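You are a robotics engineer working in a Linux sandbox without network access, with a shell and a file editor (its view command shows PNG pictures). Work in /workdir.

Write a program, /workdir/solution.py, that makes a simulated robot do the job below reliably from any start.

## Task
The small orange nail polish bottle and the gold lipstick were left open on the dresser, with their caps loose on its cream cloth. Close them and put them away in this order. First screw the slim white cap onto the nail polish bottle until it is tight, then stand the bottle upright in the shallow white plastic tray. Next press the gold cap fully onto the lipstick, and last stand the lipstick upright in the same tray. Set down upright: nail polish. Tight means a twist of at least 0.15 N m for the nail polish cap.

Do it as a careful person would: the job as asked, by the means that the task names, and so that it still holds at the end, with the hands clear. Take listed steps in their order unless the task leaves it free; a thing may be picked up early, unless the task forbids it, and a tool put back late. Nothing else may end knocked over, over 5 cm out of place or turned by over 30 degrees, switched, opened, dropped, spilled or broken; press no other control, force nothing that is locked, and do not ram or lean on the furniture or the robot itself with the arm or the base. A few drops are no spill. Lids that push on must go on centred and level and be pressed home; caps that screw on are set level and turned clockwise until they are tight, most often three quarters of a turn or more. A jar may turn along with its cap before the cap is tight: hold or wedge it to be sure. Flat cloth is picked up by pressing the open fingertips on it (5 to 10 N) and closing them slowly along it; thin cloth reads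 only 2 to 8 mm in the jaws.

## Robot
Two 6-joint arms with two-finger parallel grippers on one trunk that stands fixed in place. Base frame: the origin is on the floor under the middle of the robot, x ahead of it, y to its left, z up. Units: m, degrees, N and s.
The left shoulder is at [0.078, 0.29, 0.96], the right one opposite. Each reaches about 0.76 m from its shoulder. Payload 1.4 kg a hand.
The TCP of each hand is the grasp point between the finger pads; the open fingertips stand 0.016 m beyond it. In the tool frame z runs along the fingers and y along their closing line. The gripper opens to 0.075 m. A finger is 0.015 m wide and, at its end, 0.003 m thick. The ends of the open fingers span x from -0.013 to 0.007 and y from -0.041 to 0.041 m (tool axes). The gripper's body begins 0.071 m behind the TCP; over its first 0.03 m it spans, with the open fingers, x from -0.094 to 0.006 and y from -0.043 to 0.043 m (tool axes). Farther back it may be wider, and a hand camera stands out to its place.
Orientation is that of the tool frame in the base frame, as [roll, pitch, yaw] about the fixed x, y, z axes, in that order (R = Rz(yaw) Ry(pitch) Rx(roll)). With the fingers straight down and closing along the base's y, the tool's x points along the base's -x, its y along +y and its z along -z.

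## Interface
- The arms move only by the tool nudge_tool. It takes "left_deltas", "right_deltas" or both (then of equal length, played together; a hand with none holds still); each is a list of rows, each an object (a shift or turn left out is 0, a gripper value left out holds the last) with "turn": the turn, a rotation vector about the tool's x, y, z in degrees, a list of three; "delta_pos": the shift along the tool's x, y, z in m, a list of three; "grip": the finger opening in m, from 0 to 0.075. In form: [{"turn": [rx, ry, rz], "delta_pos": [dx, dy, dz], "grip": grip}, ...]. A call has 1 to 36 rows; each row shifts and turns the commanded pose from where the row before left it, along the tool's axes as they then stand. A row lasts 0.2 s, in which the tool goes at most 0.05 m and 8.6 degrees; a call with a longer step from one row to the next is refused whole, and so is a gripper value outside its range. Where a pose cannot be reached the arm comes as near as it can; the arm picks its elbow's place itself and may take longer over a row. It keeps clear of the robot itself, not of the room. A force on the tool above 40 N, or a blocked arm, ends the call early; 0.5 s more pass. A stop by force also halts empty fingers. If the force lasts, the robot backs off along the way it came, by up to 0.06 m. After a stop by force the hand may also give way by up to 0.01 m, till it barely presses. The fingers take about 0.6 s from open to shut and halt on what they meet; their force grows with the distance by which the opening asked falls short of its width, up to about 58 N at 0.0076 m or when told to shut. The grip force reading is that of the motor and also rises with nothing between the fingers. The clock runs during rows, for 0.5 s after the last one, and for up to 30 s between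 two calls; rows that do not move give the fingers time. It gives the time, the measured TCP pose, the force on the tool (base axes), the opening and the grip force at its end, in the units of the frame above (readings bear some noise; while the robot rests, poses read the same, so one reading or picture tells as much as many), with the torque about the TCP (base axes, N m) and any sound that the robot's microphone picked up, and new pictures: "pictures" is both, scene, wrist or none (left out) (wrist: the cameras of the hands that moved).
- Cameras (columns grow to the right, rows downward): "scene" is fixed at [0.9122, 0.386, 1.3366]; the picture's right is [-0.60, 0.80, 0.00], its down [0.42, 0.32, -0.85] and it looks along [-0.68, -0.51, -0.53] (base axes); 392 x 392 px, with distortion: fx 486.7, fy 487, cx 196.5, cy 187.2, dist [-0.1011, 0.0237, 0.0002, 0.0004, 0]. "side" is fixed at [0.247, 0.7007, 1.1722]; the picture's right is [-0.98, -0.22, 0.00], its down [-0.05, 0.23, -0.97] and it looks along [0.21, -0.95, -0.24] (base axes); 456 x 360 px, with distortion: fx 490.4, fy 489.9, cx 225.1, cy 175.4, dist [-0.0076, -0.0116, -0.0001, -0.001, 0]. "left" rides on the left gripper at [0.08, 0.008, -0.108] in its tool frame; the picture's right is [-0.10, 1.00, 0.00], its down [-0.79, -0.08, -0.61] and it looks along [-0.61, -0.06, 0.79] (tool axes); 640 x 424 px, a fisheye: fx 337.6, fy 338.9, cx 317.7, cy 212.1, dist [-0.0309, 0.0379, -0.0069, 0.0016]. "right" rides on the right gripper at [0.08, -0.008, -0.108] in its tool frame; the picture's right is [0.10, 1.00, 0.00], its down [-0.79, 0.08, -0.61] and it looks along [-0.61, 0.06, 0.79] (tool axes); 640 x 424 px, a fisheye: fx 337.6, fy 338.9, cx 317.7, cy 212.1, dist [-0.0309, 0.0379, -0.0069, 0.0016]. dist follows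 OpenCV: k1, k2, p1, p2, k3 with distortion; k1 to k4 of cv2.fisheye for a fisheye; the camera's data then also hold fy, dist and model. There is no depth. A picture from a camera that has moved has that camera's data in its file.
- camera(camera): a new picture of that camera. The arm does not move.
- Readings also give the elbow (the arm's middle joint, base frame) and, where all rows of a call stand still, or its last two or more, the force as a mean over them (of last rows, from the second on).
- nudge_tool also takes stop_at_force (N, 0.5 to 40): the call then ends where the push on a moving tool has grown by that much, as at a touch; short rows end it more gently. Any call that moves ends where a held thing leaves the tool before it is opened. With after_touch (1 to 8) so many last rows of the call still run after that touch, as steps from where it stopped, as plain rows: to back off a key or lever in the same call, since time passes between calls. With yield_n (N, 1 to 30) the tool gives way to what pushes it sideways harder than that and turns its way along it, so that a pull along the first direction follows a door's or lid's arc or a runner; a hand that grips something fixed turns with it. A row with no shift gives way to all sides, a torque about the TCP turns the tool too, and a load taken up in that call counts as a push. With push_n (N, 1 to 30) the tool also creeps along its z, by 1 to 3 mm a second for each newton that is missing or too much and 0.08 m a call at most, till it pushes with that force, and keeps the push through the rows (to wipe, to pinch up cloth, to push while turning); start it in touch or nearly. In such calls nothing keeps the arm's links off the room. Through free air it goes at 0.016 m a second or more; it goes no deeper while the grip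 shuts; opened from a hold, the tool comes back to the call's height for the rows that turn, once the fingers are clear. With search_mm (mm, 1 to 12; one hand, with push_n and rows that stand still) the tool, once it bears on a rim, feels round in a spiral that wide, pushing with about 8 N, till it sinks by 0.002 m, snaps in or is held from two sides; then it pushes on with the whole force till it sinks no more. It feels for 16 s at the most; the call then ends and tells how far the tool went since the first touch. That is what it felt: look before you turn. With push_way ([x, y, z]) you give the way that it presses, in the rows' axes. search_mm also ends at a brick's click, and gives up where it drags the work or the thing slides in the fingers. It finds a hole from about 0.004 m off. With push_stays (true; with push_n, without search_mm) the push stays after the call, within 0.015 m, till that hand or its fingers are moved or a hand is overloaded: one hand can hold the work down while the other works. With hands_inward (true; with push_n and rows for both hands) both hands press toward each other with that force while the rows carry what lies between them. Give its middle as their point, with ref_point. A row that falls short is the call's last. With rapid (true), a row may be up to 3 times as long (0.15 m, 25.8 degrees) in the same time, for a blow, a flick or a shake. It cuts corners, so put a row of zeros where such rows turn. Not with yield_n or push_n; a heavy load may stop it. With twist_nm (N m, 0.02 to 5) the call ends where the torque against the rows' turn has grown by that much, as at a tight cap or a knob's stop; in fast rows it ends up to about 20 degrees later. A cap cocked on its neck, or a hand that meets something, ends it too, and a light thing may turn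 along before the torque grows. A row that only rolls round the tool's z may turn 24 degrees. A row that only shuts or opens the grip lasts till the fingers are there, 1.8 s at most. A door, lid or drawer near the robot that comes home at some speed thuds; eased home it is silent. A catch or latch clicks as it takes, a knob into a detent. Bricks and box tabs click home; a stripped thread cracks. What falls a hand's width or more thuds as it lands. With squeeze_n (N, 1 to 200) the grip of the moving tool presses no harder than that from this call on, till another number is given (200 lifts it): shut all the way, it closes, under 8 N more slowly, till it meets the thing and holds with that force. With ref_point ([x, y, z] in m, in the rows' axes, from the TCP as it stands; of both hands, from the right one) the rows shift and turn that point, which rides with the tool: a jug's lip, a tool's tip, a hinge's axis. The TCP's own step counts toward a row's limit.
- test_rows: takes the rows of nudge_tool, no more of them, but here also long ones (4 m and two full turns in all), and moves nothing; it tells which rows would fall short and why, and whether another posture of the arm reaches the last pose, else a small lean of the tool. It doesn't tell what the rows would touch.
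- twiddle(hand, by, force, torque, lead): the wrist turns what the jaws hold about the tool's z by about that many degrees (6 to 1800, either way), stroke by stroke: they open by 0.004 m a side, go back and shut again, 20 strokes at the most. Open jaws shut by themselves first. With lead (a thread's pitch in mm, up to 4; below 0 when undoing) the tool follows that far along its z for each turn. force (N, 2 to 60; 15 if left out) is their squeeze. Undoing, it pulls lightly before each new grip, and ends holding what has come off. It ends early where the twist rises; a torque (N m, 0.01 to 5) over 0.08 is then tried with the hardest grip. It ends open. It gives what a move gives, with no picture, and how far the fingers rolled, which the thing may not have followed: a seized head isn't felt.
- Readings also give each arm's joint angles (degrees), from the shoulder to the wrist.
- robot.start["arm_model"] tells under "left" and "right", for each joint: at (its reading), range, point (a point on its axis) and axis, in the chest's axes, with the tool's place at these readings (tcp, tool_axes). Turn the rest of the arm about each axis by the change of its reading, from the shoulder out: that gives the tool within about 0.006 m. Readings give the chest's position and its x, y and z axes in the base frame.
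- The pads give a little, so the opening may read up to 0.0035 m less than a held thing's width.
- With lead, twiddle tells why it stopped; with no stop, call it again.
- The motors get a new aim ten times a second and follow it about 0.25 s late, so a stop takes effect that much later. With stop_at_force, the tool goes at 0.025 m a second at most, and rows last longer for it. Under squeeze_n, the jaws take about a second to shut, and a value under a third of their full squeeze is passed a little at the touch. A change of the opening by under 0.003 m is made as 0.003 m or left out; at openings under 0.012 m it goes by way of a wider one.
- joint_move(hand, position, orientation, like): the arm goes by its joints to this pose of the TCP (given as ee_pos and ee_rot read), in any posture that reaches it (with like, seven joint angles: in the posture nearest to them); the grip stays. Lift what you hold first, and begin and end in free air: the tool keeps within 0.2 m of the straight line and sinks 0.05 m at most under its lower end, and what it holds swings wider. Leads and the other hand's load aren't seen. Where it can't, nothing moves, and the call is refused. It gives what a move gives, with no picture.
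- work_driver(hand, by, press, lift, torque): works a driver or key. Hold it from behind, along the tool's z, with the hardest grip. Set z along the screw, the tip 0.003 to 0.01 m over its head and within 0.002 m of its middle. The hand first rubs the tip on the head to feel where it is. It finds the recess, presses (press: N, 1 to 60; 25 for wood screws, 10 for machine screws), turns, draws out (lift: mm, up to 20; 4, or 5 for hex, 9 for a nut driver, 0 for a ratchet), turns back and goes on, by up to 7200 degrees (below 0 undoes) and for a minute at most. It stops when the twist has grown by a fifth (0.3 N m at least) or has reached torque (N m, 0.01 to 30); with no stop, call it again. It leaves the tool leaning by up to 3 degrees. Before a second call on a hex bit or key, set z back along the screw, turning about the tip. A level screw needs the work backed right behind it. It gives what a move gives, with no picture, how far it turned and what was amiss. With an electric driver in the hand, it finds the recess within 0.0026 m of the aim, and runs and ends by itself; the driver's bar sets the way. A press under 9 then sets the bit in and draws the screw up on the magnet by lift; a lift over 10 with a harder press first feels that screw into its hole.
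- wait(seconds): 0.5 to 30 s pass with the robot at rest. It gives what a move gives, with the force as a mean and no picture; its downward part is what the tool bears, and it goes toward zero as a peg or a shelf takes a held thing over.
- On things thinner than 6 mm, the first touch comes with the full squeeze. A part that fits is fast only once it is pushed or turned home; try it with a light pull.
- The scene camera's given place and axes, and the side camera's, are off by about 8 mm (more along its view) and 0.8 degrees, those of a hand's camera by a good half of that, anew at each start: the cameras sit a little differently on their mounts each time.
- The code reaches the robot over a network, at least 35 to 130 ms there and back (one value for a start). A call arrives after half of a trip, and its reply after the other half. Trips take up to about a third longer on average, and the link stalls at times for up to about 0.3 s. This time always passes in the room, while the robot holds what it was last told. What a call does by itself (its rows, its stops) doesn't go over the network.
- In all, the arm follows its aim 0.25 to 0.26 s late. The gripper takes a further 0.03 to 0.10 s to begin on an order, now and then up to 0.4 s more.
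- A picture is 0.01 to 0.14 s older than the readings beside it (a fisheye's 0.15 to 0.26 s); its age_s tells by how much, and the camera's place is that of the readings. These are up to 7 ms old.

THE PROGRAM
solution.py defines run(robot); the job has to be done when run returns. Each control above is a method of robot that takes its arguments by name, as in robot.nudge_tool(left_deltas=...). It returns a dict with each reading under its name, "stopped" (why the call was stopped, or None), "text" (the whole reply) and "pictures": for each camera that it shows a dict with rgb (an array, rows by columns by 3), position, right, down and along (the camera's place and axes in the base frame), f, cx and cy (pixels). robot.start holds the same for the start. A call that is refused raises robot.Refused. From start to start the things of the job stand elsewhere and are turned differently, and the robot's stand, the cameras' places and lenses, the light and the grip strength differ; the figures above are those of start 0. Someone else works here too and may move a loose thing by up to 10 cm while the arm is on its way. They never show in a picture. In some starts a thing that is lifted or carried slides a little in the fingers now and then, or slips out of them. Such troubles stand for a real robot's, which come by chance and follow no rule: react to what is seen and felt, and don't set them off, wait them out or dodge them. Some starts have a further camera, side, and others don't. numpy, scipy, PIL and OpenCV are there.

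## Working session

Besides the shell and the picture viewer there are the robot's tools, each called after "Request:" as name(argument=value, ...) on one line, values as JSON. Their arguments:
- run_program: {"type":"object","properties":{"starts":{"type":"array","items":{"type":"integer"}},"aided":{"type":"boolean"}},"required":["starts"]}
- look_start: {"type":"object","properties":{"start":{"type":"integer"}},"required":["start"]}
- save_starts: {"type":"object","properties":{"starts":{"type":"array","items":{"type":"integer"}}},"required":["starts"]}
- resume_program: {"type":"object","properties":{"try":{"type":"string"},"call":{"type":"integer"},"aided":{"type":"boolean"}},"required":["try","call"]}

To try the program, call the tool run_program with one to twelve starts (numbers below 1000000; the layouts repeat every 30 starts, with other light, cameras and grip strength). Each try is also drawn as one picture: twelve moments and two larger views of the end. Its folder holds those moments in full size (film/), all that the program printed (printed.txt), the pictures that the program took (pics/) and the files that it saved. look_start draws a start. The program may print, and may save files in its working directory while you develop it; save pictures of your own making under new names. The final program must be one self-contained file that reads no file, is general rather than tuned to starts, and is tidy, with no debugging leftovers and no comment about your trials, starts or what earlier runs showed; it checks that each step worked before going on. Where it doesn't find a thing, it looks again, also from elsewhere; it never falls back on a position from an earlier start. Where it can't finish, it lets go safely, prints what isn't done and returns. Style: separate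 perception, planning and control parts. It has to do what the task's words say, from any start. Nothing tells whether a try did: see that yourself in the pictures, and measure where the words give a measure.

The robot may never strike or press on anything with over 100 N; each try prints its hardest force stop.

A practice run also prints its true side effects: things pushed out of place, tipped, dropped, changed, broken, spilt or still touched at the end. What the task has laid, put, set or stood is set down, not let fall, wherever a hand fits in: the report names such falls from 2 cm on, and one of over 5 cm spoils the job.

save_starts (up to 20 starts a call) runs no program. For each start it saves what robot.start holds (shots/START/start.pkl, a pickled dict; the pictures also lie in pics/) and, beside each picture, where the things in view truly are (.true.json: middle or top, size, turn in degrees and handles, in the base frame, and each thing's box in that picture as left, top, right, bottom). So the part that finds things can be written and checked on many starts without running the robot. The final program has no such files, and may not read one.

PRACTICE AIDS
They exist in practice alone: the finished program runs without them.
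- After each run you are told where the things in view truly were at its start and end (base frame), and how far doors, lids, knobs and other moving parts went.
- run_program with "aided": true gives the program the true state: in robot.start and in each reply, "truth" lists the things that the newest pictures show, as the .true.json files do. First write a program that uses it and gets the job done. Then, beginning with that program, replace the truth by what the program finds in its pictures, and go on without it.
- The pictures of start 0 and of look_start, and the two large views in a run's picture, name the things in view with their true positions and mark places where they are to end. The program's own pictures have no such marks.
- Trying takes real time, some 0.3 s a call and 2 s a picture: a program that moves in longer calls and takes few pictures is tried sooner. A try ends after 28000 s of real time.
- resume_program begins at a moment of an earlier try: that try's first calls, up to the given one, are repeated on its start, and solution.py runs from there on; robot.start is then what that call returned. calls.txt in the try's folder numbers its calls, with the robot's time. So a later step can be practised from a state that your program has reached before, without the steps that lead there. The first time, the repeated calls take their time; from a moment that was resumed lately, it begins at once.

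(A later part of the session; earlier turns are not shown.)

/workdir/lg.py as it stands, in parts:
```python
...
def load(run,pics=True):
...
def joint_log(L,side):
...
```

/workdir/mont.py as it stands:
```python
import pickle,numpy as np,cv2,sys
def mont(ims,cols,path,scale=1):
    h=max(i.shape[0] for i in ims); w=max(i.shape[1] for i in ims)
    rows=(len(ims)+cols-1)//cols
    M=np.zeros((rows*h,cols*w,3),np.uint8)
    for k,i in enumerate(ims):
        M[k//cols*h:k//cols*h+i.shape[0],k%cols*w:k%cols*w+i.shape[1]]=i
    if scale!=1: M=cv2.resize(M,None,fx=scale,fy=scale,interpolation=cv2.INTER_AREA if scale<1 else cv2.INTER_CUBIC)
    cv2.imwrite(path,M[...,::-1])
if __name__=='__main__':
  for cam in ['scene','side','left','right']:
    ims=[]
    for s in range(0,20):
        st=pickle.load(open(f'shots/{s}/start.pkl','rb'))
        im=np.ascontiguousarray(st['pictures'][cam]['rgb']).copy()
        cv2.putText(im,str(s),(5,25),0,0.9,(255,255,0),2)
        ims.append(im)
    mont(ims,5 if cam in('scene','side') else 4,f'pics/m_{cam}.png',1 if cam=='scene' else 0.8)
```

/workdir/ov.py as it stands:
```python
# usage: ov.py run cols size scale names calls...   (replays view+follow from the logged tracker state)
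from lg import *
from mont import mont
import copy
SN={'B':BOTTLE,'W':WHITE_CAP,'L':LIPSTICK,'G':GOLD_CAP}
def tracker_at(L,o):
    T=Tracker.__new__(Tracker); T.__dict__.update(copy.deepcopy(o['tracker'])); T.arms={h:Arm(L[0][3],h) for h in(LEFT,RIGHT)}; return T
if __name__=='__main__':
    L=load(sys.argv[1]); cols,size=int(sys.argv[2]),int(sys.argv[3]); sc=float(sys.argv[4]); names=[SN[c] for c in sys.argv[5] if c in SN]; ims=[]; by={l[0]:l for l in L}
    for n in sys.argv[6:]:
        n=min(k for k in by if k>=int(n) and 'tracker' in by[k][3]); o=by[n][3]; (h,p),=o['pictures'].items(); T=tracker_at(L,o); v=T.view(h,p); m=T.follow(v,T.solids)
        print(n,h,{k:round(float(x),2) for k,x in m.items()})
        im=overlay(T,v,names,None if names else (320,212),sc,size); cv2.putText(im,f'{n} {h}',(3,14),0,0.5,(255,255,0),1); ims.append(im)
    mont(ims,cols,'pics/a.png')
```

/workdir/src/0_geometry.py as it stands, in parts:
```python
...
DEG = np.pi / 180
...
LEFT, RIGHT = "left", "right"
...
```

Request:
run_program(starts=[0,1,7,13,104,115], aided=true)

```text
start 0: the program ran to its end; ended at 588 s after 351 calls; force stops 0; side effects: none; picture: runs/026_start0/film.png
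truly, at the start (base frame, m): nail polish middle [0.498, 0.042, 0.824], turned 34.0 degrees; pod tray top [0.376, -0.111, 0.806], turned -146.0 degrees; lipstick middle [0.57, -0.04, 0.835], turned -131.0 degrees; pod tray middle [0.376, -0.111, 0.819], turned -146.0 degrees; music box winding key middle [0.403, -0.202, 0.842], turned to -0.0 degrees (shut 0.0, open 360.0); music box swan middle [0.474, -0.236, 0.915], turned to 0.1 degrees (shut 0.0, open 360.0); music box middle [0.476, -0.238, 0.835], turned -117.0 degrees; nail polish cap middle [0.604, 0.122, 0.818], turned -47.0 degrees; lipstick cap middle [0.672, 0.049, 0.824], turned -47.0 degrees; silk flower basket middle [0.598, -0.247, 0.961], turned -47.0 degrees
truly, at the end (base frame, m): nail polish middle [0.348, -0.136, 0.828], turned 30.0 degrees; pod tray top [0.376, -0.111, 0.806], turned -146.0 degrees; lipstick middle [0.409, -0.095, 0.839], turned -146.0 degrees; nail polish cap middle [0.348, -0.136, 0.859], turned 25.0 degrees; music box winding key middle [0.403, -0.202, 0.842], turned to -0.0 degrees (shut 0.0, open 360.0); lipstick cap middle [0.409, -0.095, 0.855], turned -73.0 degrees; pod tray middle [0.376, -0.111, 0.819], turned -146.0 degrees; music box swan middle [0.475, -0.236, 0.915], turned to 0.1 degrees (shut 0.0, open 360.0); music box middle [0.476, -0.238, 0.835], turned -117.0 degrees; silk flower basket middle [0.598, -0.247, 0.961], turned -47.0 degrees
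truly, parts that move: music box winding key turns from 0 (shut) to 360 (open) degrees: -0 at the start, -0 to -0 on the way, -0 at the end; music box swan turns from 0 (shut) to 360 (open) degrees: 0.1 at the start, 0.1 to 0.1 on the way, 0.1 at the end; dresser lamp knob turns from 0 (shut) to 90 (open) degrees: 0 at the start, 0 to 0 on the way, 0 at the end; dresser top right drawer slides from 0 (shut) to 349 (open) mm: 0 at the start, 0 to 0 on the way, 0 at the end; dresser top left drawer slides from 0 (shut) to 349 (open) mm: 0 at the start, 0 to 0 on the way, 0 at the end
Trying to set the white cap on the nail polish: the white cap is not where it was
Trying to set the white cap on the nail polish: the white cap does not go onto the nail polish bottle
Done.
calls 351 cpu 44

start 1: the program ran to its end; ended at 404 s after 246 calls; force stops 0; side effects: nail polish tipped; picture: runs/026_start1/film.png
truly, at the start (base frame, m): nail polish middle [0.477, -0.027, 0.824], turned 153.0 degrees; pod tray top [0.383, -0.135, 0.806], turned 42.0 degrees; lipstick middle [0.569, -0.102, 0.835], turned -48.0 degrees; music box winding key middle [0.386, -0.238, 0.842], turned to -0.0 degrees (shut 0.0, open 360.0); music box swan middle [0.456, -0.275, 0.915], turned to 0.1 degrees (shut 0.0, open 360.0); pod tray middle [0.383, -0.135, 0.819], turned 42.0 degrees; music box middle [0.457, -0.276, 0.835], turned -118.0 degrees; silk flower basket middle [0.58, -0.288, 0.961], turned -48.0 degrees; nail polish cap middle [0.593, 0.081, 0.818], turned -48.0 degrees; lipstick cap middle [0.66, 0.007, 0.824], turned -48.0 degrees
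truly, at the end (base frame, m): nail polish middle [0.392, -0.175, 0.831], turned 158.0 degrees; pod tray top [0.384, -0.136, 0.806], turned 42.0 degrees; lipstick middle [0.569, -0.102, 0.835], turned -48.0 degrees; nail polish cap middle [0.407, -0.193, 0.852], turned 30.0 degrees; music box winding key middle [0.386, -0.238, 0.842], turned to -0.0 degrees (shut 0.0, open 360.0); pod tray middle [0.384, -0.136, 0.819], turned 42.0 degrees; music box swan middle [0.456, -0.275, 0.915], turned to 0.1 degrees (shut 0.0, open 360.0); music box middle [0.457, -0.276, 0.835], turned -118.0 degrees; silk flower basket middle [0.58, -0.288, 0.961], turned -48.0 degrees
truly, parts that move: music box winding key turns from 0 (shut) to 360 (open) degrees: -0 at the start, -0 to -0 on the way, -0 at the end; music box swan turns from 0 (shut) to 360 (open) degrees: 0.1 at the start, 0.1 to 0.1 on the way, 0.1 at the end; dresser lamp knob turns from 0 (shut) to 90 (open) degrees: 0 at the start, 0 to 0 on the way, 0 at the end; dresser top right drawer slides from 0 (shut) to 349 (open) mm: 0 at the start, 0 to 0 on the way, 0 at the end; dresser top left drawer slides from 0 (shut) to 349 (open) mm: 0 at the start, 0 to 0 on the way, 0 at the end
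Trying to stand the nail polish in the tray: stopped in row 6 (right hand): the held thing left the tool; the commanded pose is now the measured one
Trying to stand the nail polish in the tray: cannot find the nail polish bottle
Trying to stand the nail polish in the tray: cannot find the nail polish bottle
Trying to stand the nail polish in the tray: cannot find the nail polish bottle
Trying to stand the nail polish in the tray: cannot find the nail polish bottle
Trying to stand the nail polish in the tray: cannot find the nail polish bottle
Trying to stand the nail polish in the tray: cannot find the nail polish bottle
Trying to stand the nail polish in the tray: cannot find the nail polish bottle
Not done: stand the nail polish in the tray; set the gold cap on the lipstick; press the gold cap home; stand the lipstick in the tray.
calls 246 cpu 41

start 7: the program ran to its end; ended at 370 s after 236 calls; force stops 0; side effects: none; picture: runs/026_start7/film.png
truly, at the start (base frame, m): nail polish middle [0.504, 0.094, 0.824], turned -174.0 degrees; pod tray top [0.388, -0.049, 0.806], turned 48.0 degrees; lipstick middle [0.532, 0.001, 0.835], turned 139.0 degrees; music box winding key middle [0.402, -0.151, 0.842], turned to -0.0 degrees (shut 0.0, open 360.0); pod tray middle [0.388, -0.049, 0.819], turned 48.0 degrees; music box swan middle [0.476, -0.18, 0.915], turned to 0.1 degrees (shut 0.0, open 360.0); music box middle [0.477, -0.182, 0.835], turned -112.0 degrees; silk flower basket middle [0.6, -0.18, 0.961], turned -42.0 degrees
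truly, at the end (base frame, m): nail polish middle [0.363, -0.077, 0.828], turned 169.0 degrees; pod tray top [0.388, -0.048, 0.806], turned 48.0 degrees; lipstick middle [0.414, -0.025, 0.839], turned 127.0 degrees; nail polish cap middle [0.363, -0.077, 0.859], turned 20.0 degrees; music box winding key middle [0.401, -0.151, 0.842], turned to 0.0 degrees (shut 0.0, open 360.0); music box swan middle [0.475, -0.18, 0.915], turned to 0.1 degrees (shut 0.0, open 360.0); lipstick cap middle [0.414, -0.025, 0.855], turned -67.0 degrees; pod tray middle [0.388, -0.048, 0.819], turned 48.0 degrees; music box middle [0.477, -0.182, 0.835], turned -112.0 degrees; silk flower basket middle [0.6, -0.18, 0.961], turned -42.0 degrees
truly, parts that move: music box winding key turns from 0 (shut) to 360 (open) degrees: -0 at the start, -0 to -0 on the way, 0 at the end; music box swan turns from 0 (shut) to 360 (open) degrees: 0.1 at the start, 0.1 to 0.1 on the way, 0.1 at the end; dresser lamp knob turns from 0 (shut) to 90 (open) degrees: 0 at the start, 0 to 0 on the way, 0 at the end; dresser top right drawer slides from 0 (shut) to 349 (open) mm: 0 at the start, 0 to 0 on the way, 0 at the end
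Trying to stand the nail polish in the tray: the left arm is held back
Trying to stand the nail polish in the tray: the robot refuses: it found no way there; nothing moved
Done.
calls 236 cpu 33

start 13: the program ran to its end; ended at 359 s after 218 calls; force stops 0; side effects: none; picture: runs/026_start13/film.png
truly, at the start (base frame, m): nail polish middle [0.459, -0.013, 0.824], turned -129.0 degrees; pod tray top [0.398, -0.118, 0.806], turned 45.0 degrees; lipstick middle [0.582, -0.077, 0.835], turned -45.0 degrees; pod tray middle [0.398, -0.118, 0.819], turned 45.0 degrees; music box winding key middle [0.406, -0.222, 0.842], turned to -0.0 degrees (shut 0.0, open 360.0); music box swan middle [0.478, -0.254, 0.915], turned to 0.1 degrees (shut 0.0, open 360.0); music box middle [0.479, -0.256, 0.835], turned -115.0 degrees; nail polish cap middle [0.597, 0.107, 0.818], turned -45.0 degrees
truly, at the end (base frame, m): nail polish middle [0.374, -0.146, 0.828], turned -104.0 degrees; pod tray top [0.398, -0.118, 0.806], turned 45.0 degrees; lipstick middle [0.425, -0.096, 0.839], turned -55.0 degrees; nail polish cap middle [0.374, -0.146, 0.859], turned 48.0 degrees; music box winding key middle [0.406, -0.222, 0.842], turned to 0.0 degrees (shut 0.0, open 360.0); music box swan middle [0.478, -0.254, 0.915], turned to 0.1 degrees (shut 0.0, open 360.0); lipstick cap middle [0.425, -0.096, 0.855], turned -69.0 degrees; pod tray middle [0.398, -0.118, 0.819], turned 45.0 degrees; music box middle [0.479, -0.256, 0.835], turned -115.0 degrees; silk flower basket middle [0.602, -0.262, 0.961], turned -45.0 degrees
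truly, parts that move: music box winding key turns from 0 (shut) to 360 (open) degrees: -0 at the start, -0 to -0 on the way, 0 at the end; music box swan turns from 0 (shut) to 360 (open) degrees: 0.1 at the start, 0.1 to 0.1 on the way, 0.1 at the end; dresser lamp knob turns from 0 (shut) to 90 (open) degrees: 0 at the start, 0 to 0 on the way, 0 at the end; dresser top right drawer slides from 0 (shut) to 349 (open) mm: 0 at the start, 0 to 0 on the way, 0 at the end; dresser top left drawer slides from 0 (shut) to 349 (open) mm: 0 at the start, 0 to 0 on the way, 0 at the end
Done.
calls 218 cpu 29

start 104: the program ran to its end; ended at 331 s after 226 calls; force stops 0; side effects: nail polish/cap is still touched; picture: runs/026_start104/film.png
truly, at the start (base frame, m): nail polish middle [0.54, -0.01, 0.824], turned 135.0 degrees; pod tray top [0.412, -0.126, 0.806], turned 44.0 degrees; lipstick middle [0.597, -0.089, 0.835], turned -46.0 degrees; music box winding key middle [0.418, -0.23, 0.842], turned to -0.0 degrees (shut 0.0, open 360.0); music box swan middle [0.489, -0.264, 0.915], turned to 0.1 degrees (shut 0.0, open 360.0); pod tray middle [0.412, -0.126, 0.819], turned 44.0 degrees; music box middle [0.49, -0.266, 0.835], turned -116.0 degrees; silk flower basket middle [0.613, -0.274, 0.961], turned -46.0 degrees; nail polish cap middle [0.616, 0.095, 0.818], turned -46.0 degrees
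truly, at the end (base frame, m): nail polish middle [0.297, -0.206, 0.97], turned 113.0 degrees; pod tray top [0.412, -0.126, 0.806], turned 44.0 degrees; lipstick middle [0.597, -0.089, 0.835], turned -46.0 degrees; nail polish cap middle [0.29, -0.209, 1.0], turned 9.0 degrees; music box winding key middle [0.418, -0.23, 0.842], turned to 0.0 degrees (shut 0.0, open 360.0); music box swan middle [0.489, -0.264, 0.915], turned to 0.1 degrees (shut 0.0, open 360.0); pod tray middle [0.412, -0.126, 0.819], turned 44.0 degrees; music box middle [0.49, -0.266, 0.835], turned -116.0 degrees; silk flower basket middle [0.613, -0.274, 0.961], turned -46.0 degrees
truly, parts that move: music box winding key turns from 0 (shut) to 360 (open) degrees: -0 at the start, -0 to -0 on the way, 0 at the end; music box swan turns from 0 (shut) to 360 (open) degrees: 0.1 at the start, 0.1 to 0.1 on the way, 0.1 at the end; dresser lamp knob turns from 0 (shut) to 90 (open) degrees: 0 at the start, 0 to 0 on the way, 0 at the end; dresser top right drawer slides from 0 (shut) to 349 (open) mm: 0 at the start, 0 to 0 on the way, 0 at the end
Trying to screw the white cap tight: the robot refuses: it found no way there; nothing moved
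Trying to get clear: the right arm is held back
Trying to screw the white cap tight: the robot refuses: it found no way there; nothing moved
Trying to screw the white cap tight: the right arm is held back
Trying to screw the white cap tight: the right arm is held back
Trying to screw the white cap tight: the right arm is held back
Trying to stand the nail polish in the tray: the left arm is held back
Trying to stand the nail polish in the tray: the left arm is held back
Trying to stand the nail polish in the tray: the left arm is held back
Trying to let go: the right hand finds no way to bring the nail polish bottle to its place
Not done: stand the nail polish in the tray; set the gold cap on the lipstick; press the gold cap home; stand the lipstick in the tray.
calls 226 cpu 31

start 115: the program ran to its end; ended at 325 s after 216 calls; force stops 0; side effects: none; picture: runs/026_start115/film.png
truly, at the start (base frame, m): nail polish middle [0.508, 0.062, 0.824], turned -23.0 degrees; pod tray top [0.401, -0.078, 0.806], turned 52.0 degrees; lipstick middle [0.524, -0.049, 0.835], turned -135.0 degrees; pod tray middle [0.401, -0.078, 0.819], turned 52.0 degrees; music box winding key middle [0.422, -0.18, 0.842], turned to -0.0 degrees (shut 0.0, open 360.0); music box swan middle [0.497, -0.204, 0.915], turned to 0.1 degrees (shut 0.0, open 360.0); music box middle [0.499, -0.205, 0.835], turned -108.0 degrees; nail polish cap middle [0.571, 0.17, 0.818], turned -38.0 degrees; lipstick cap middle [0.649, 0.108, 0.824], turned -38.0 degrees; silk flower basket middle [0.621, -0.195, 0.961], turned -38.0 degrees
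truly, at the end (base frame, m): nail polish middle [0.38, -0.111, 0.828], turned 9.0 degrees; pod tray top [0.401, -0.079, 0.806], turned 52.0 degrees; lipstick middle [0.425, -0.053, 0.839], turned -141.0 degrees; nail polish cap middle [0.38, -0.111, 0.859], turned 71.0 degrees; music box winding key middle [0.422, -0.18, 0.842], turned to -0.0 degrees (shut 0.0, open 360.0); music box swan middle [0.497, -0.204, 0.915], turned to 0.1 degrees (shut 0.0, open 360.0); lipstick cap middle [0.425, -0.053, 0.855], turned -59.0 degrees; pod tray middle [0.401, -0.079, 0.819], turned 52.0 degrees; music box middle [0.499, -0.205, 0.835], turned -108.0 degrees; silk flower basket middle [0.621, -0.195, 0.961], turned -38.0 degrees
truly, parts that move: music box winding key turns from 0 (shut) to 360 (open) degrees: -0 at the start, -0 to -0 on the way, -0 at the end; music box swan turns from 0 (shut) to 360 (open) degrees: 0.1 at the start, 0.1 to 0.1 on the way, 0.1 at the end; dresser lamp knob turns from 0 (shut) to 90 (open) degrees: 0 at the start, 0 to 0 on the way, 0 at the end; dresser top right drawer slides from 0 (shut) to 349 (open) mm: 0 at the start, 0 to 0 on the way, 0 at the end; dresser top left drawer slides from 0 (shut) to 349 (open) mm: 0 at the start, 0 to 0 on the way, 0 at the end
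Done.
calls 216 cpu 30
```

```bash
cd /workdir && echo S1; grep -n -A40 '== stow_bottle' runs/026_start1/trace.txt | head -42 | cut -d: -f2- | cut -c1-190 | sed 's/; L.*//' | sed 's/^[0-9]*-//'; python3 sl.py 026
```

```text
S1
[128] == stow_bottle cpu 16
[129] r grip t204.3 (364 -94 920 az12 p0)  F[0.2, 0.1, 0.4] w0.0306
[131] l settle t207.4 (359 -82 863 az-73 p85) err [-2.7  1.6 -4.3] F[0.1, 0.0, 1.7] w0.0286
[131]    plan r take the white cap (363 -90 912 az35 p0) crowd 0.00 [ 8.5 13.6  2.7 12.4  3.3 10.2]
[132] r settle t210.5 (363 -90 945 az35 p0) err [ 0.1 -0.4 -1.4] F[-2.2, -1.4, 1.3] w0.0306
[133]    see l B(0.12) 362 -91 873/3 d-3,1,-2/2
[134]    see r B(0.77) 362 -90 874/3 d-3,2,-1/2
[137] r settle t216.1 (363 -90 913 az35 p2) err [-0.7  0.7  1.1] F[-1.6, -1.3, 0.7] w0.0306
[138] r grip t217.6 (364 -91 912 az35 p2)  F[-2.2, -2.3, -0.1] w0.0149
[139] l grip t218.7 (359 -82 864 az-73 p86)  F[-0.3, -0.8, 1.9] w0.0507
[141]    see r B(0.60) 362 -90 874/4 d-2,2,-1/2
[142]    see l B(0.53) 363 -90 873/4 d-1,2,-2/2
[143] l grip t222.1 (345 -46 874 az-73 p86)  F[1.2, -1.8, -2.5] w0.0747
[143]    plan r bring the nail polish bottle to its place (353 -159 872 az38 p2) crowd 0.00 [ 7.8 14.8  1.4  1.7  1.4  8.7]
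[143]    plan l look on (303 -30 952 az-54 p30) crowd 0.00 [13.6 18.   5.1 17.6  6.6  7.8  1.2]
[143]    route 2 [10.5 15.1  1.7  9.2  6.6  4.3  0.4] ['L', 'G', 'tray', 'dres']
[144] l go t227.6 (304 -29 952 az-54 p30) err [0.9 1.6 0.1] F[-1.8, 4.1, -1.1] w0.0747
[145]    see l B(0.82) 363 -90 873/3 d-2,2,-2/2
[145]    tray 1 0.75 [ 381. -137.  798.] ([0.383, -0.135, 0.819], 145)
[145]    plan r bring the nail polish bottle to its place (355 -160 873 az37 p1) crowd 0.00 [ 7.7 14.6  1.4  1.9  1.4  8.9  1.1]
[145]    route 2 [ 8.4 13.6  0.8  4.9  1.4  9.6  0. ] ['L', 'G', 'tray', 'dres']
 the held thing left the tool; the commanded pose is now the measured one
[146] == get_clear cpu 18
[147] r grip t231.9 (356 -159 931 az37 p1)  F[0.8, 1.6, 0.5] w0.0
[148] r grip t233.0 (355 -159 931 az37 p1)  F[0.2, -0.2, -0.3] w0.0221
[149] == get_clear cpu 18
[149] == stow_bottle cpu 18
[149]    plan r rest (285 -218 1000 az20 p15) crowd 0.07 [ 8.8 17.4 23.9  7.6  6.5 23.3  0.7  9.7  1.8]
[150] r go t237.5 (285 -218 1002 az20 p15) err [0.1 0.1 2.1] F[0.4, 1.6, 0.5] w0.0221
[151] l go t241.3 (486 103 992 az-30 p28) err [0.4 1.7 2.3] F[-5.2, 2.2, -2.6] w0.0747
[152]    see l B(0.00) 355 -159 820/0 d-37,16,-11/48
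[152]    search B 1 0.42 [ 390.92 -183.28  798.09]
[153] l go t244.3 (522 202 952 az-25 p35) err [ 2.8 -0.   2.1] F[4.4, -1.3, 1.1] w0.0747
[154]    see l B(-)
[154]    search B 1 0.00 None
[155] l go t248.2 (430 13 971 az-50 p25) err [-0.2  1.8  0.9] F[-3.2, 3.4, -1.1] w0.0747
[156]    see l B(0.00) 355 -159 820/0 d-37,16,-11/48
[156]    search B 1 0.37 [ 384.71 -171.05  798.04]
[157] l go t251.4 (476 59 951 az-20 p35) err [-0.1 -1.1  1.4] F[3.2, -2.6, 1.0] w0.0747
[158]    see l B(-)
[158]    search B 1 0.00 None
[159] l go t255.5 (580 255 958 az-45 p40) err [ 2.5  0.1 -2.5] F[-6.5, -1.6, -2.1] w0.0747
026_start0
   54 t89.2-93.7 nail polish slid l [ 0. -1. -8.] tilt 0>0 w0.0127>0.0127
   67 t107.8-112.2 nail polish slid l [ 1. -1. -6.] tilt 0>0 w0.0128>0.0128
   73 t115.2-119.7 nail polish slid l [ 0.  2. -6.] tilt 0>0 w0.0128>0.0128
   79 t122.8-127.2 nail polish slid l [ 2. -1. -4.] tilt 0>0 w0.0128>0.0128
   86 t133.7-138.3 nail polish slid l [-1. -1. -5.] tilt 0>0 w0.0128>0.0128
   92 t150.5-154.4 nail polish slid l [-2.  1. -4.] tilt 0>0 w0.0127>0.0127
   98 t164.3-168.9 nail polish slid l [ 5. -2. -6.] tilt 0>0 w0.0127>0.0127
   104 t171.9-176.5 nail polish slid l [ 1.  1. -7.] tilt 0>0 w0.0127>0.0127
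026_start1
   45 t85.1-87.4 nail polish slid l [1. 0. 5.] tilt 0>0 w0.0144>0.0144
   146 t227.6-231.0 nail polish slid r [ 35. -14. -63.] tilt 2>48 w0.0149>0.0
   146 t227.6-231.0 nail polish cap slid r [ 51. -33. -73.] tilt 2>48 w0.0149>0.0
026_start7
   42 t76.0-78.4 nail polish slid l [-1.  1.  7.] tilt 0>1 w0.0123>0.0123
   138 t214.9-216.0 nail polish slid l [-3.  2. -7.] tilt 1>2 w0.0282>0.0502
   138 t214.9-216.0 nail polish cap slid l [-4.  3. -7.] tilt 1>2 w0.0282>0.0502
   202 t315.1-317.6 lipstick slid l [-0. -0.  6.] tilt 0>0 w0.0189>0.0189
   205 t317.6-323.3 lipstick slid l [-0.  0. 18.] tilt 0>0 w0.0189>0.0189
   214 t335.1-336.5 lipstick slid l [ 2. -1.  4.] tilt 1>1 w0.0189>0.0189
   214 t335.1-336.5 lipstick cap slid l [ 2. -1.  4.] tilt 2>2 w0.0189>0.0189
   215 t336.5-340.0 lipstick slid l [-7.  3. -9.] tilt 1>2 w0.0189>0.0189
026_start13
   39 t71.1-75.6 nail polish slid l [ 6. -4. -1.] tilt 0>0 w0.0124>0.0124
   46 t91.5-93.7 nail polish slid l [-1.  0.  5.] tilt 0>0 w0.0124>0.0124
   146 t242.1-243.2 nail polish slid r [2. 1. 5.] tilt 1>0 w0.0146>0.0367
   146 t242.1-243.2 nail polish cap slid r [2. 0. 5.] tilt 1>0 w0.0146>0.0367
   185 t305.5-308.4 lipstick slid l [ 0. -0.  9.] tilt 0>0 w0.0189>0.0189
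   188 t308.4-313.8 lipstick slid l [ 0.  1. 17.] tilt 0>1 w0.0189>0.0189
   197 t325.0-326.4 lipstick slid l [ 1. -2.  4.] tilt 0>0 w0.0189>0.0189
   197 t325.0-326.4 lipstick cap slid l [ 1. -1.  4.] tilt 1>1 w0.0189>0.0189
026_start104
   35 t59.6-62.1 nail polish slid l [0. 1. 7.] tilt 0>1 w0.0141>0.0141
026_start115
   42 t74.8-76.9 nail polish slid l [-2.  0.  5.] tilt 0>3 w0.0128>0.0128
   177 t264.6-267.1 lipstick slid l [-1.  0.  5.] tilt 0>0 w0.0186>0.0186
   182 t272.9-275.2 lipstick slid l [-0.  0.  7.] tilt 0>0 w0.0186>0.0186
   185 t275.2-280.7 lipstick slid l [ 0.  0. 19.] tilt 0>0 w0.0186>0.0186
   196 t294.2-297.5 lipstick slid l [ -5.   4. -11.] tilt 1>3 w0.0186>0.0186
   196 t294.2-297.5 lipstick cap slid l [ -5.   3. -11.] tilt 3>3 w0.0186>0.0186
```

```bash
cd /workdir && grep -A60 '== screw' runs/026_start104/trace.txt | grep -v ' see ' | head -60 | cut -c1-150
```

```text
[41] == screw cpu 9
[41]    plan l hold the bottle (539 -4 810 az-62 p85) crowd 0.04 [ 4.4  6.3  2.5  0.8  5.1 12.3]
[41]    plan r look on (447 -84 900 az38 p45) crowd 0.00 [ 6.2  6.3 13.2  6.   2.3 11.2  1.5  8.8  2. ]
[42] r go t68.1 (449 -84 904 az38 p46) err [ 1.7 -0.2  3.3] F[-0.2, -0.7, -2.2] w0.075
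[43] l grip t70.0 (524 4 897 az-33 p42)  F[0.0, 0.3, 0.8] w0.047
[44] l go t74.0 (515 40 829 az-62 p84) err [-0.9 -0.4 -0.5] F[-3.0, 0.5, 3.9] w0.047
[47] l settle t77.2 (524 22 812 az-62 p85) err [-0.2 -0.1 -0.7] F[-0.2, 0.7, 2.1] w0.047
[50] l settle t81.2 (537 -5 808 az-62 p85) err [-1.2  0.2 -1.4] F[-0.1, 0.1, 3.5] w0.047
[54] l settle t85.4 (537 -4 809 az-62 p85) err [-0.9  0.3 -0.5] F[-0.2, 0.4, 1.9] w0.047
[55] l grip t86.5 (537 -5 809 az-62 p85)  F[0.1, -0.1, 2.5] w0.0295
[57]    plan l offer the cap (382 -93 867 az-71 p85) crowd 0.00 [10.4 15.6  1.   5.2  4.4  7.4]
[58] r grip t90.1 (449 -88 902 az37 p46)  F[-0.2, -1.3, -2.7] w0.03
[59] r go t93.2 (326 -111 1006 az19 p20) err [ 0.3  1.  -1.2] F[-0.8, -2.2, -1.6] w0.03
[60] l go t97.3 (381 -92 865 az-71 p85) err [-1.2  0.8 -1.9] F[2.2, -1.1, -3.2] w0.0295
[64] r settle t102.1 (384 -102 947 az18 p1) err [ 1.2 -1.3 -1.1] F[1.0, 1.5, 2.0] w0.03
[67] r settle t105.2 (378 -102 916 az19 p1) err [-0.6  0.6 -0.3] F[4.8, 2.3, 1.1] w0.03
[68] r grip t106.6 (378 -102 916 az19 p1)  F[4.0, 2.5, 1.5] w0.0148
[69] twist 1 0.09 -0.00 0.0148
[70] twist 1 0.08 0.02 0.0148
[71] twist 1 0.03 0.06 0.0148
[72] twist 1 0.03 0.04 0.0148
[73] twist 1 0.06 0.00 0.0148
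[74] twist 1 0.02 0.07 0.0148
[75] twist 1 0.02 0.08 0.0148
[76] r grip t118.8 (377 -102 915 az-71 p1)  F[3.4, 1.9, 0.6] w0.0298
[80] r settle t124.7 (379 -102 917 az18 p1) err [-0.1 -0.7  0.6] F[-3.5, -2.1, -0.9] w0.0298
[81] r grip t126.1 (379 -102 917 az18 p1)  F[-4.3, -3.8, -1.2] w0.0139
[82] twist 1 0.08 0.03 0.0139
[83] twist 1 0.04 -0.02 0.0139
[84] twist 1 0.05 0.01 0.0139
[85] twist 1 0.09 0.06 0.0139
[86] twist 1 0.05 0.10 0.0139
[87] twist 1 0.05 0.11 0.0139
[88] twist 1 0.09 0.07 0.0139
[89] r grip t138.2 (379 -102 917 az-71 p1)  F[3.6, 1.8, 1.3] w0.0298
[94] r settle t145.6 (377 -103 915 az18 p1) err [ 0.4 -0.8 -0.4] F[4.1, 2.1, 0.9] w0.0298
[95] r grip t146.8 (377 -102 915 az18 p1)  F[5.5, 3.1, 1.1] w0.0147
[96] twist 1 0.07 0.02 0.0147
[97] twist 1 0.02 0.05 0.0147
[98] twist 1 0.03 -0.02 0.0147
[99] twist 1 0.06 0.03 0.0147
[100] twist 1 0.10 0.02 0.0147
[101] twist 1 0.22 0.19 0.0147
[102] twist 1 0.28 0.23 0.0147
[106] twist 5 0.26 0.25 0.0147
[107] r grip t163.4 (375 -102 914 az-71 p1)  F[3.8, 0.9, 1.0] w0.0297
[111] r settle t169.4 (374 -104 913 az18 p1) err [-0.3  0.  -0.9] F[4.2, 2.7, 0.5] w0.0297
--
[120] == screw cpu 15
[120]    plan l offer the cap (377 -94 866 az-72 p85) crowd 0.00 [10.5 15.6  1.   5.5  4.4  7.3]
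[121] r grip t181.9 (373 -103 964 az-1 p2)  F[2.3, 2.2, 1.7] w0.0295
[121]    route 2 [12.2 16.8  5.1 19.7  1.5 11.1  0. ] ['L', 'G', 'tray', 'dres']
[122] r go t185.3 (319 -113 1008 az18 p20) err [-1.5  0.1  1.4] F[5.0, 2.9, 2.7] w0.0295
[123] l go t187.0 (377 -94 862 az-72 p85) err [-0.   0.3 -4.3] F[-2.0, 1.4, 2.9] w0.0295
[126] r settle t190.6 (382 -104 943 az18 p1) err [ 0.4 -0.3 -0.3] F[-6.2, -2.3, -2.6] w0.0295
[131] r settle t196.1 (379 -104 913 az18 p0) err [1.2 1.1 1.3] F[-0.3, 0.7, -1.8] w0.0295
[132] r grip t197.5 (381 -103 914 az18 p0)  F[3.4, 1.7, 0.3] w0.0139
[134] == get_clear cpu 17
[135] r grip t200.2 (379 -105 914 az10 p0)  F[2.0, 1.9, -0.1] w0.0358
[136] == get_clear cpu 17
```

```bash
cd /workdir && python3 - <<'E'
from lg import *
L=load('026_start104',False); J={e['n']:e for e in joint_log(L,RIGHT)}
for n,name,kw,o in L:
    if 101<=n<=119 and name!='wait' and name!='camera' or 132<=n<=135:
        print(n,name[:5],len(kw.get('right_deltas',[])),np.array(o['right_joint angles']),o['right_torque'],o['left_torque'],o['right_ft_force'],((J[n]['aims'][-1]-J[n]['q'])/DEG).round(1) if n in J else '')
by={l[0]:l for l in L}
print(by[113][3]['text'][-700:])
E
```

```text
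101 nudge 5 [26.3 20.9  0.  93.1 62.4 91.2 92.2] [-0.05, -0.01, 0.22] [0.1, 0.04, -0.19] [2.2, 1.9, 0.0] [-0.2 -0.8  0.3 -0.5 -0.7  1.5]
102 nudge 4 [26.6 19.8  0.  94.7 62.1 91.2 99. ] [-0.03, 0.04, 0.28] [-0.03, -0.09, -0.23] [5.1, 1.8, 0.8] [ 0.1 -0.9  0.4 -0.7 -0.7  2.1]
107 nudge 1 [ 26.6  19.6   0.   94.9  61.9  91.2 100.7] [-0.12, 0.03, 0.05] [0.05, 0.01, -0.07] [3.8, 0.9, 1.0] [ 0.1 -0.8  0.2 -0.5 -0.7  0.5]
108 nudge 17 [31.6 31.1  0.  77.7 67.4 90.6 16.3] [0.01, -0.03, 0.01] [0.01, -0.02, -0.07] [-1.0, -2.5, -1.5] [ 0.3  0.7 -0.6  0.4 -0.1 -0.2]
111 nudge 3 [31.4 30.   0.  80.1 65.9 89.9 16. ] [-0.01, 0.03, -0.02] [0.0, 0.04, -0.11] [4.2, 2.7, 0.5] [-0.1 -0.9  0.2 -0.2 -0.2 -0.5]
112 nudge 1 [31.5 29.8  0.  80.4 65.9 90.2 15.6] [-0.03, 0.03, 0.06] [-0.08, -0.05, -0.11] [5.4, 3.4, 1.6] [-0.2 -0.7 -0.1 -0.1 -0.5 -0.1]
113 nudge 4 [30.9 29.3  0.  81.1 65.6 90.5 20.6] [-0.02, -0.03, 0.22] [-0.05, -0.08, -0.19] [-0.8, 0.0, 0.4] [-0.3 -0.9  0.3 -0.4 -0.3  1.7]
114 nudge 4 [30.5 28.8  0.  81.9 66.  90.3 24.2] [-0.03, -0.2, 0.75] [-0.12, 0.02, -0.66] [3.1, 2.8, 0.2] [-0.7 -0.7  0.2 -1.  -0.4  5. ]
116 nudge 1 [30.2 28.8  0.  81.8 66.  90.3 28.5] [-0.11, 0.05, 0.05] [0.05, 0.01, -0.06] [-0.9, 0.7, -0.6] [-0.4 -0.7  0.1 -0.9 -0.4  0.6]
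117 nudge 6 [29.7 27.3  0.  72.4 75.2 90.1 33.2] [0.02, -0.01, 0.03] [0.02, 0.01, -0.07] [-3.5, -1.8, -0.7] [-0.2  0.5  0.2 -0.1 -0.2  0.2]
118 joint 0 [29.8 27.3  0.  72.2 75.3 90.1 33.2] [0.01, -0.01, 0.02] [0.07, 0.06, -0.05] [1.0, 0.6, 0.1] 
119 nudge 0 [29.8 27.3  0.  72.2 75.3 90.1 33.2] [-0.01, 0.02, 0.02] [0.03, 0.02, -0.05] [0.6, 0.9, 0.3] 
132 nudge 1 [30.9 32.5  0.  76.3 68.  90.1 15.9] [0.05, -0.01, 0.03] [0.11, 0.1, -0.02] [3.4, 1.7, 0.3] [-0.  -0.2 -0.  -0.2  0.   0.2]
133 nudge 4 [30.5 32.   0.  77.1 68.4 90.2 19.5] [0.03, -0.19, 0.57] [0.02, 0.2, -0.43] [-1.8, -0.7, 0.7] [-0.8 -0.2  0.3 -1.  -0.4  3.5]
135 nudge 1 [30.1 32.   0.  77.1 68.1 90.  22.3] [-0.07, -0.02, 0.03] [0.04, 0.06, -0.1] [2.0, 1.9, -0.1] [-0.4 -0.2  0.3 -0.6 -0.2  0.7]
943, 0.8599]
left_ee_rot: [-171.7, 83.2, 117.0]
left_ft_force: [1.7, -1.4, -3.3]
left_torque: [-0.05, -0.08, -0.19]
left_width: 0.0295
left_grip_force: 57.7
left_joint angles: [41.6, 39.7, 0.0, 129.9, -71.9, 60.5, -2.8]
left_elbow: [0.2009, 0.175, 1.163]
right_ee_pos: [0.3748, -0.0952, 0.9181]
right_ee_rot: [179.1, 3.8, -169.8]
right_ft_force: [-0.8, 0.0, 0.4]
right_torque: [-0.02, -0.03, 0.22]
right_width: 0.0146
right_grip_force: 43.6
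right_joint angles: [30.9, 29.3, 0.0, 81.1, 65.6, 90.5, 20.6]
right_elbow: [0.1878, -0.223, 1.19]
right joints allow a turn about the tool's z of: [90.0, -140.0]
chest position: [-0.0, 0.0, 0.96]
chest axes: [[1.0, 0.0, 0.0], [0.0, 1.0, 0.0], [0.0, 0.0, 1.0]]
```

```bash
cd /workdir && grep -h '!!' runs/026_start104/trace.txt; grep -A32 '== stow_bottle' runs/026_start7/trace.txt | grep -v ' see ' | sed -n 7,30p | cut -c1-150; python3 - <<'E'
from lg import *
for r in ('026_start7','026_start104'):
    L=load(r,False); J={e['n']:e for e in joint_log(L,LEFT)}; k=0
    for n,name,kw,o in L[1:]:
        ex=[l for l in o['text'].split('\n') if not l.startswith(('t:','left_','right_','chest','left joints','right joints','Picture','picture','heard'))]
        if name=='nudge_tool' and len(' '.join(ex))>40 and k<3: k+=1; print(n,ex,((J[n]['aims'][-1]-J[n]['q'])/DEG).round(1) if n in J else '')
print(o.keys())
E
```

```text
[137] r grip t214.9 (339 -53 920 az41 p13)  F[-1.1, -3.5, 0.0] w0.0141
[138] l grip t216.0 (346 -42 871 az-78 p83)  F[-0.3, 0.5, -3.0] w0.0502
[142] l grip t219.4 (337 -5 882 az-78 p83)  F[2.1, -1.6, -2.7] w0.075
[142]    plan r bring the nail polish bottle to its place (357 -81 877 az36 p10) crowd 0.00 [ 7.9 16.1  1.4  1.8  1.7  8. ]
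[142]    plan l look on (297 43 954 az-47 p30) crowd 0.02 [12.  18.2  5.1 17.9  7.   7.7  0.9]
[142]    route 3 [ 8.1 14.7  2.   7.8  5.2  5.3 -0.1] ['L', 'G', 'tray', 'dres']
[144] == get_clear cpu 19
[145] r grip t227.3 (337 -50 917 az41 p12)  F[-1.0, -1.3, -0.8] w0.0141
[146] == get_clear cpu 19
[146] == stow_bottle cpu 19
[147] l grip t229.7 (286 55 953 az-48 p30)  F[0.2, 1.2, -0.2] w0.075
[147]    plan r bring the nail polish bottle to its place (357 -81 877 az36 p10) crowd 0.00 [ 7.9 16.1  1.4  1.8  1.7  8. ]
[147]    plan l look on (297 43 954 az-47 p30) crowd 0.02 [12.  18.2  5.1 17.9  7.   7.7  0.9]
[147]    route 1 [12.1 18.2  5.2 17.9  7.   7.3  0. ] ['L', 'G', 'tray', 'dres']
[148] l go t231.3 (291 50 952 az-48 p30) err [-5.7  6.7 -1.5] F[-3.1, 3.5, -2.0] w0.075
[149]    tray 1 0.62 [388. -55. 798.] ([0.388, -0.049, 0.819], 149)
[149]    plan r bring the nail polish bottle to its place (359 -85 877 az36 p12) crowd 0.00 [ 8.1 16.3  1.4  1.8  1.5  7.8  1.2]
[149]    route 2 [ 9.  16.9  1.4  4.7  1.5  8.8  0.1] ['L', 'G', 'tray', 'dres']
[151] == get_clear cpu 21
[152] r grip t234.1 (337 -51 934 az41 p12)  F[2.3, 1.0, -0.4] w0.0139
[153] == get_clear cpu 21
[153] == stow_bottle cpu 21
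[154] l grip t236.5 (291 49 953 az-48 p30)  F[-3.4, 3.4, -0.2] w0.075
[154]    plan r bring the nail polish bottle to its place (359 -85 877 az36 p12) crowd 0.00 [ 8.1 16.3  1.4  1.8  1.5  7.8]
143 ['left hand out of reach, approached as far as the arm can: row 24 (row 24: the arm would meet the other arm; short by 0.009 m and 0.0 degrees)'] [ 0.1  4.  -4.2 -0.4  0.3  0.2]
148 ['left hand out of reach, approached as far as the arm can: row 3 (row 3: the arm would meet the other arm; short by 0.006 m and 0.0 degrees)'] [ 0.1  6.  -6.7  0.   0.1  0.6]
150 ['right hand out of reach, approached as far as the arm can: row 1 (row 1: the arm would meet the other arm; short by 0.005 m and 1.0 degrees)'] 
211 ['left hand out of reach, approached as far as the arm can: row 19 (row 19: the arm would meet the other arm; short by 0.01 m and 0.0 degrees)'] [ 0.1  4.3 -5.5  1.7  0.5  0.3]
216 ['left hand out of reach, approached as far as the arm can: row 2 (row 2: the arm would meet the other arm; short by 0.004 m and 0.0 degrees)'] [  0.6   7.8 -10.4   3.4   1.1   0.8]
221 ['left hand out of reach, approached as far as the arm can: row 2 (row 2: the arm would meet the other arm; short by 0.005 m and 0.0 degrees)'] [  0.9  11.2 -15.6   5.3   1.7   1.3]
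dict_keys(['stopped', 'text', 't', 'left_ee_pos', 'left_ee_rot', 'left_ft_force', 'left_torque', 'left_width', 'left_grip_force', 'left_joint angles', 'left_elbow', 'right_ee_pos', 'right_ee_rot', 'right_ft_force', 'right_torque', 'right_width', 'right_grip_force', 'right_joint angles', 'right_elbow', "right joints allow a turn about the tool's z of", 'chest position', 'chest axes', 'truth', 'pictures'])
```

```bash
cd /workdir && for r in runs/026*; do grep -B7 -A1 recheck $r/trace.txt | grep '  tray' | cut -c1-75 | paste - -; done; grep -v ' see r\|plan' runs/026_start0/trace.txt | awk '/== cap_bottle/{f=1} f' | head -75 | sed 's/; L.*; W/; W/; s/ F\[.*\]//' | cut -c1-130
```

```text
[273]    tray 1 0.60 [ 386. -111.  797.] ([0.376, -0.111, 0.819], 273)	[276]    tray 1 0.64 [ 385. -109.  797.] ([0.376, -0.111, 0.819], 276)
[336]    tray 1 0.72 [ 387. -107.  797.] ([0.376, -0.111, 0.819], 336)	[339]    tray 1 0.67 [ 387. -106.  797.] ([0.376, -0.111, 0.819], 339)
[141]    tray 1 0.70 [408. -82. 796.] ([0.401, -0.078, 0.819], 141)	[144]    tray 1 0.68 [409. -82. 795.] ([0.401, -0.078, 0.819], 144)
[201]    tray 1 0.83 [408. -76. 795.] ([0.401, -0.079, 0.819], 201)	[204]    tray 1 0.64 [407. -77. 795.] ([0.401, -0.079, 0.819], 204)
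[139]    tray 1 0.69 [ 411. -118.  797.] ([0.398, -0.118, 0.819], 139)	[142]    tray 1 0.57 [ 410. -117.  797.] ([0.398, -0.118, 0.819], 142)
[203]    tray 1 0.68 [ 412. -115.  796.] ([0.398, -0.118, 0.819], 203)	[206]    tray 1 0.59 [ 411. -115.  797.] ([0.398, -0.118, 0.819], 206)
[156]    tray 1 0.64 [389. -55. 798.] ([0.388, -0.049, 0.819], 156)	[159]    tray 1 0.65 [387. -54. 798.] ([0.388, -0.049, 0.819], 159)
[220]    tray 1 0.76 [389. -52. 798.] ([0.388, -0.048, 0.819], 220)	[223]    tray 1 0.66 [388. -52. 798.] ([0.388, -0.048, 0.819], 223)
[10] == cap_bottle cpu 5
[11] l grip t20.7 (476 61 947 az-20 p35)  w0.038
[12] l go t23.7 (573 137 877 az-18 p42) err [1.3 1.1 0.5] w0.038
[13]    see l B(0.93) 499 43 819/0 d1,1,-5/0; W(0.33) 604 125 814/0 d-0,3,-4/0
[14]    see l B(0.94) 499 43 819/0 d1,1,-5/0; W(0.36) 603 125 814/0 d-1,3,-4/0
[14] == get_clear cpu 6
[14] == get_clear cpu 6
[15] l grip t25.4 (573 137 875 az-18 p42)  w0.06
[16] == cap_bottle cpu 6
[17] r go t29.9 (264 -173 1002 az32 p16) err [0.8 0.1 1.9] w0.075
[18] l go t32.5 (485 103 988 az-30 p26) err [-0.9  1.4 -2.4] w0.06
[19]    see l B(0.95) 498 43 818/0 d0,1,-6/0; W(1.23) 604 125 813/0 d-0,3,-5/0
[20] l grip t33.9 (486 104 988 az-30 p26)  w0.038
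[21] l go t36.8 (571 132 879 az-18 p42) err [-0.3 -2.7  4.7] w0.038
[22]    see l B(0.96) 499 43 818/0 d1,1,-6/0; W(1.03) 604 125 813/0 d0,3,-5/0
[24] l settle t40.2 (588 130 847 az-18 p43) err [ 2.9 -1.3  2.8] w0.038
[25]    see l B(0.91) 499 43 818/0 d1,1,-6/0; W(0.67) 605 124 812/0 d1,2,-6/0
[27] l settle t44.0 (606 125 822 az-18 p42) err [0.8 0.6 0.3] w0.038
[28]    see l B(-); W(0.78) 605 124 812/0 d1,2,-6/0
[29] l grip t46.2 (607 124 823 az-18 p42)  w0.0128
[30]    see l B(-); W(0.65) 605 125 812/1 d1,2,-6/0
[32] r go t51.8 (419 -35 883 az44 p48) err [1.9 3.3 3.4] w0.075
[34] l go t55.1 (501 42 893 az-30 p42) err [ 0.9 -0.2  1.2] w0.0127
[36]    see l B(0.89) 501 44 818/0 d3,2,-6/0; W(0.63) 512 38 870/2 d14,-4,-18/1
[36]    gap [13.07  0.52 57.2 ]
[36]    bare
[39]    see l B(0.93) 501 44 818/0 d3,2,-6/0; W(0.54) 500 43 859/2 d14,-4,-18/2
[39]    gap [-1.08 -1.13 46.36]
[39]    bare
[42] rehearsed W [-0.2  0.  46. ] [ 0.15 -0.42 46.51] trim [1.7 0.2 0.8]
[43] l sink t74.2 (492 48 874 az-31 p42) err [-1.5 -0.5 -0.4] w0.0127
[43] lowered W [ 0.17 -0.41 38.98]
[45]    see l B(0.93) 501 44 818/1 d3,2,-6/0; W(0.41) 501 44 851/0 d14,-3,-18/1
[45]    gap [ 0.29 -0.17 38.99]
[45]    bare
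[48]    see l B(0.93) 501 44 818/0 d3,2,-6/0; W(0.55) 501 44 860/1 d14,-4,-17/2
[48]    gap [-0.32  0.66 47.21]
[48]    bare
[50] rehearsed W [-0.6 -0.  46. ] [-0.66 -0.23 45.04] trim [ 1.  -0.8  0.7]
[51] l sink t89.2 (491 49 871 az-30 p42) err [-1.3  1.1 -3.1] w0.0127
[51] lowered W [-1.13  0.1  37.15]
[53]    see l B(0.94) 501 44 818/1 d3,2,-6/0; W(0.42) 500 44 850/0 d14,-4,-16/1
[53]    gap [-1.23 -0.03 37.12]
[53]    bare
[56]    see l B(0.94) 501 44 818/0 d3,2,-6/0; W(0.68) 500 44 860/1 d15,-5,-14/1
[56]    gap [-0.85 -0.33 47.05]
[56]    bare
[56] rehearsed W [-1.  0. 46.] [-0.85 -0.33 47.05] trim [ 1.1 -0.5 -0.3]
[57] l sink t96.9 (491 49 871 az-30 p42) err [-1.2  1.1 -0.7] w0.0127
[57] lowered W [-1.12 -0.2  39.74]
[59]    see l B(0.94) 501 44 818/1 d3,2,-6/0; W(0.64) 500 44 853/1 d15,-5,-14/1
[59]    gap [-0.82 -0.15 40.4 ]
[59]    bare
[62]    see l B(0.93) 501 44 818/0 d3,2,-6/0; W(0.92) 500 44 859/1 d15,-5,-11/1
[62]    gap [-1.14 -0.44 46.25]
[62]    bare
[63] rehearsed W [ 0.4 -0.  46. ] [ 0.74 -0.2  44.58] trim [ 2.4 -0.7  0.1]
[64] l sink t107.8 (493 48 868 az-30 p43) err [-1.   0.2 -1.3] w0.0128
[64] lowered W [ 1.8   0.04 38.59]
[66]    see l B(0.92) 501 44 818/1 d3,2,-6/0; W(0.82) 503 43 851/0 d16,-5,-11/2
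[66]    gap [ 1.81  0.16 38.36]
[66]    bare
[69]    see l B(0.89) 501 44 818/0 d3,2,-6/0; W(0.84) 502 44 859/1 d15,-5,-9/2
[69]    gap [ 0.06  0.91 46.01]
[69]    bare
[69] rehearsed W [-0.3  0.5 46. ] [ 0.06  0.91 46.01] trim [ 1.9 -0.8  0.1]
[70] l sink t115.2 (491 49 867 az-30 p43) err [-1.5  0.4 -0.6] w0.0128
[70] lowered W [ 0.35  0.57 40.31]
[72]    see l B(0.89) 501 43 818/1 d3,1,-6/0; W(0.80) 502 44 853/0 d15,-5,-9/2
[72]    gap [ 0.41  0.92 40.38]
[72]    bare
[75]    see l B(0.89) 501 43 817/0 d3,1,-7/0; W(0.96) 500 43 859/0 d13,-5,-9/2
[75]    gap [-0.48 -0.49 46.25]
[75]    bare
[75] rehearsed W [-0.3 -0.5 46. ] [-0.48 -0.49 46.25] trim [ 2.  -0.9 -0.1]
```

```bash
cd /workdir && grep '^\[3[0-9]\] *see r' runs/026_start0/trace.txt | cut -c1-150; python3 ov.py 026_start0 3 150 2.6 W 13 30 33 35 36 38
```

```text
[33]    see r B(0.79) 501 44 817/0 d3,2,-7/0; L(0.98) 575 -37 829/0 d5,3,-6/0; G(0.97) 675 54 818/0 d3,5,-6/0; W(0.99) 605 126 831/1 d2,3,-6/1
[35]    see r B(0.98) 501 44 817/0 d3,2,-7/0; W(0.94) 509 37 868/6 d11,-5,-20/1
[38]    see r B(0.99) 501 44 818/0 d3,2,-6/0; W(0.63) 500 43 859/2 d14,-4,-18/2
13 left {'nail polish bottle': 0.93, 'lipstick': 0.89, 'gold cap': 0.84, 'white cap': 0.33}
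30 left {'lipstick': 0.74, 'gold cap': 0.94, 'white cap': 0.65}
33 right {'nail polish bottle': 0.79, 'lipstick': 0.98, 'gold cap': 0.97, 'white cap': 0.99}
35 right {'nail polish bottle': 0.98, 'lipstick': 0.98, 'gold cap': 0.97, 'white cap': 0.94}
36 left {'nail polish bottle': 0.89, 'lipstick': 0.97, 'gold cap': 1.0, 'white cap': 0.63}
38 right {'nail polish bottle': 0.99, 'lipstick': 0.99, 'gold cap': 0.97, 'white cap': 0.47}
```

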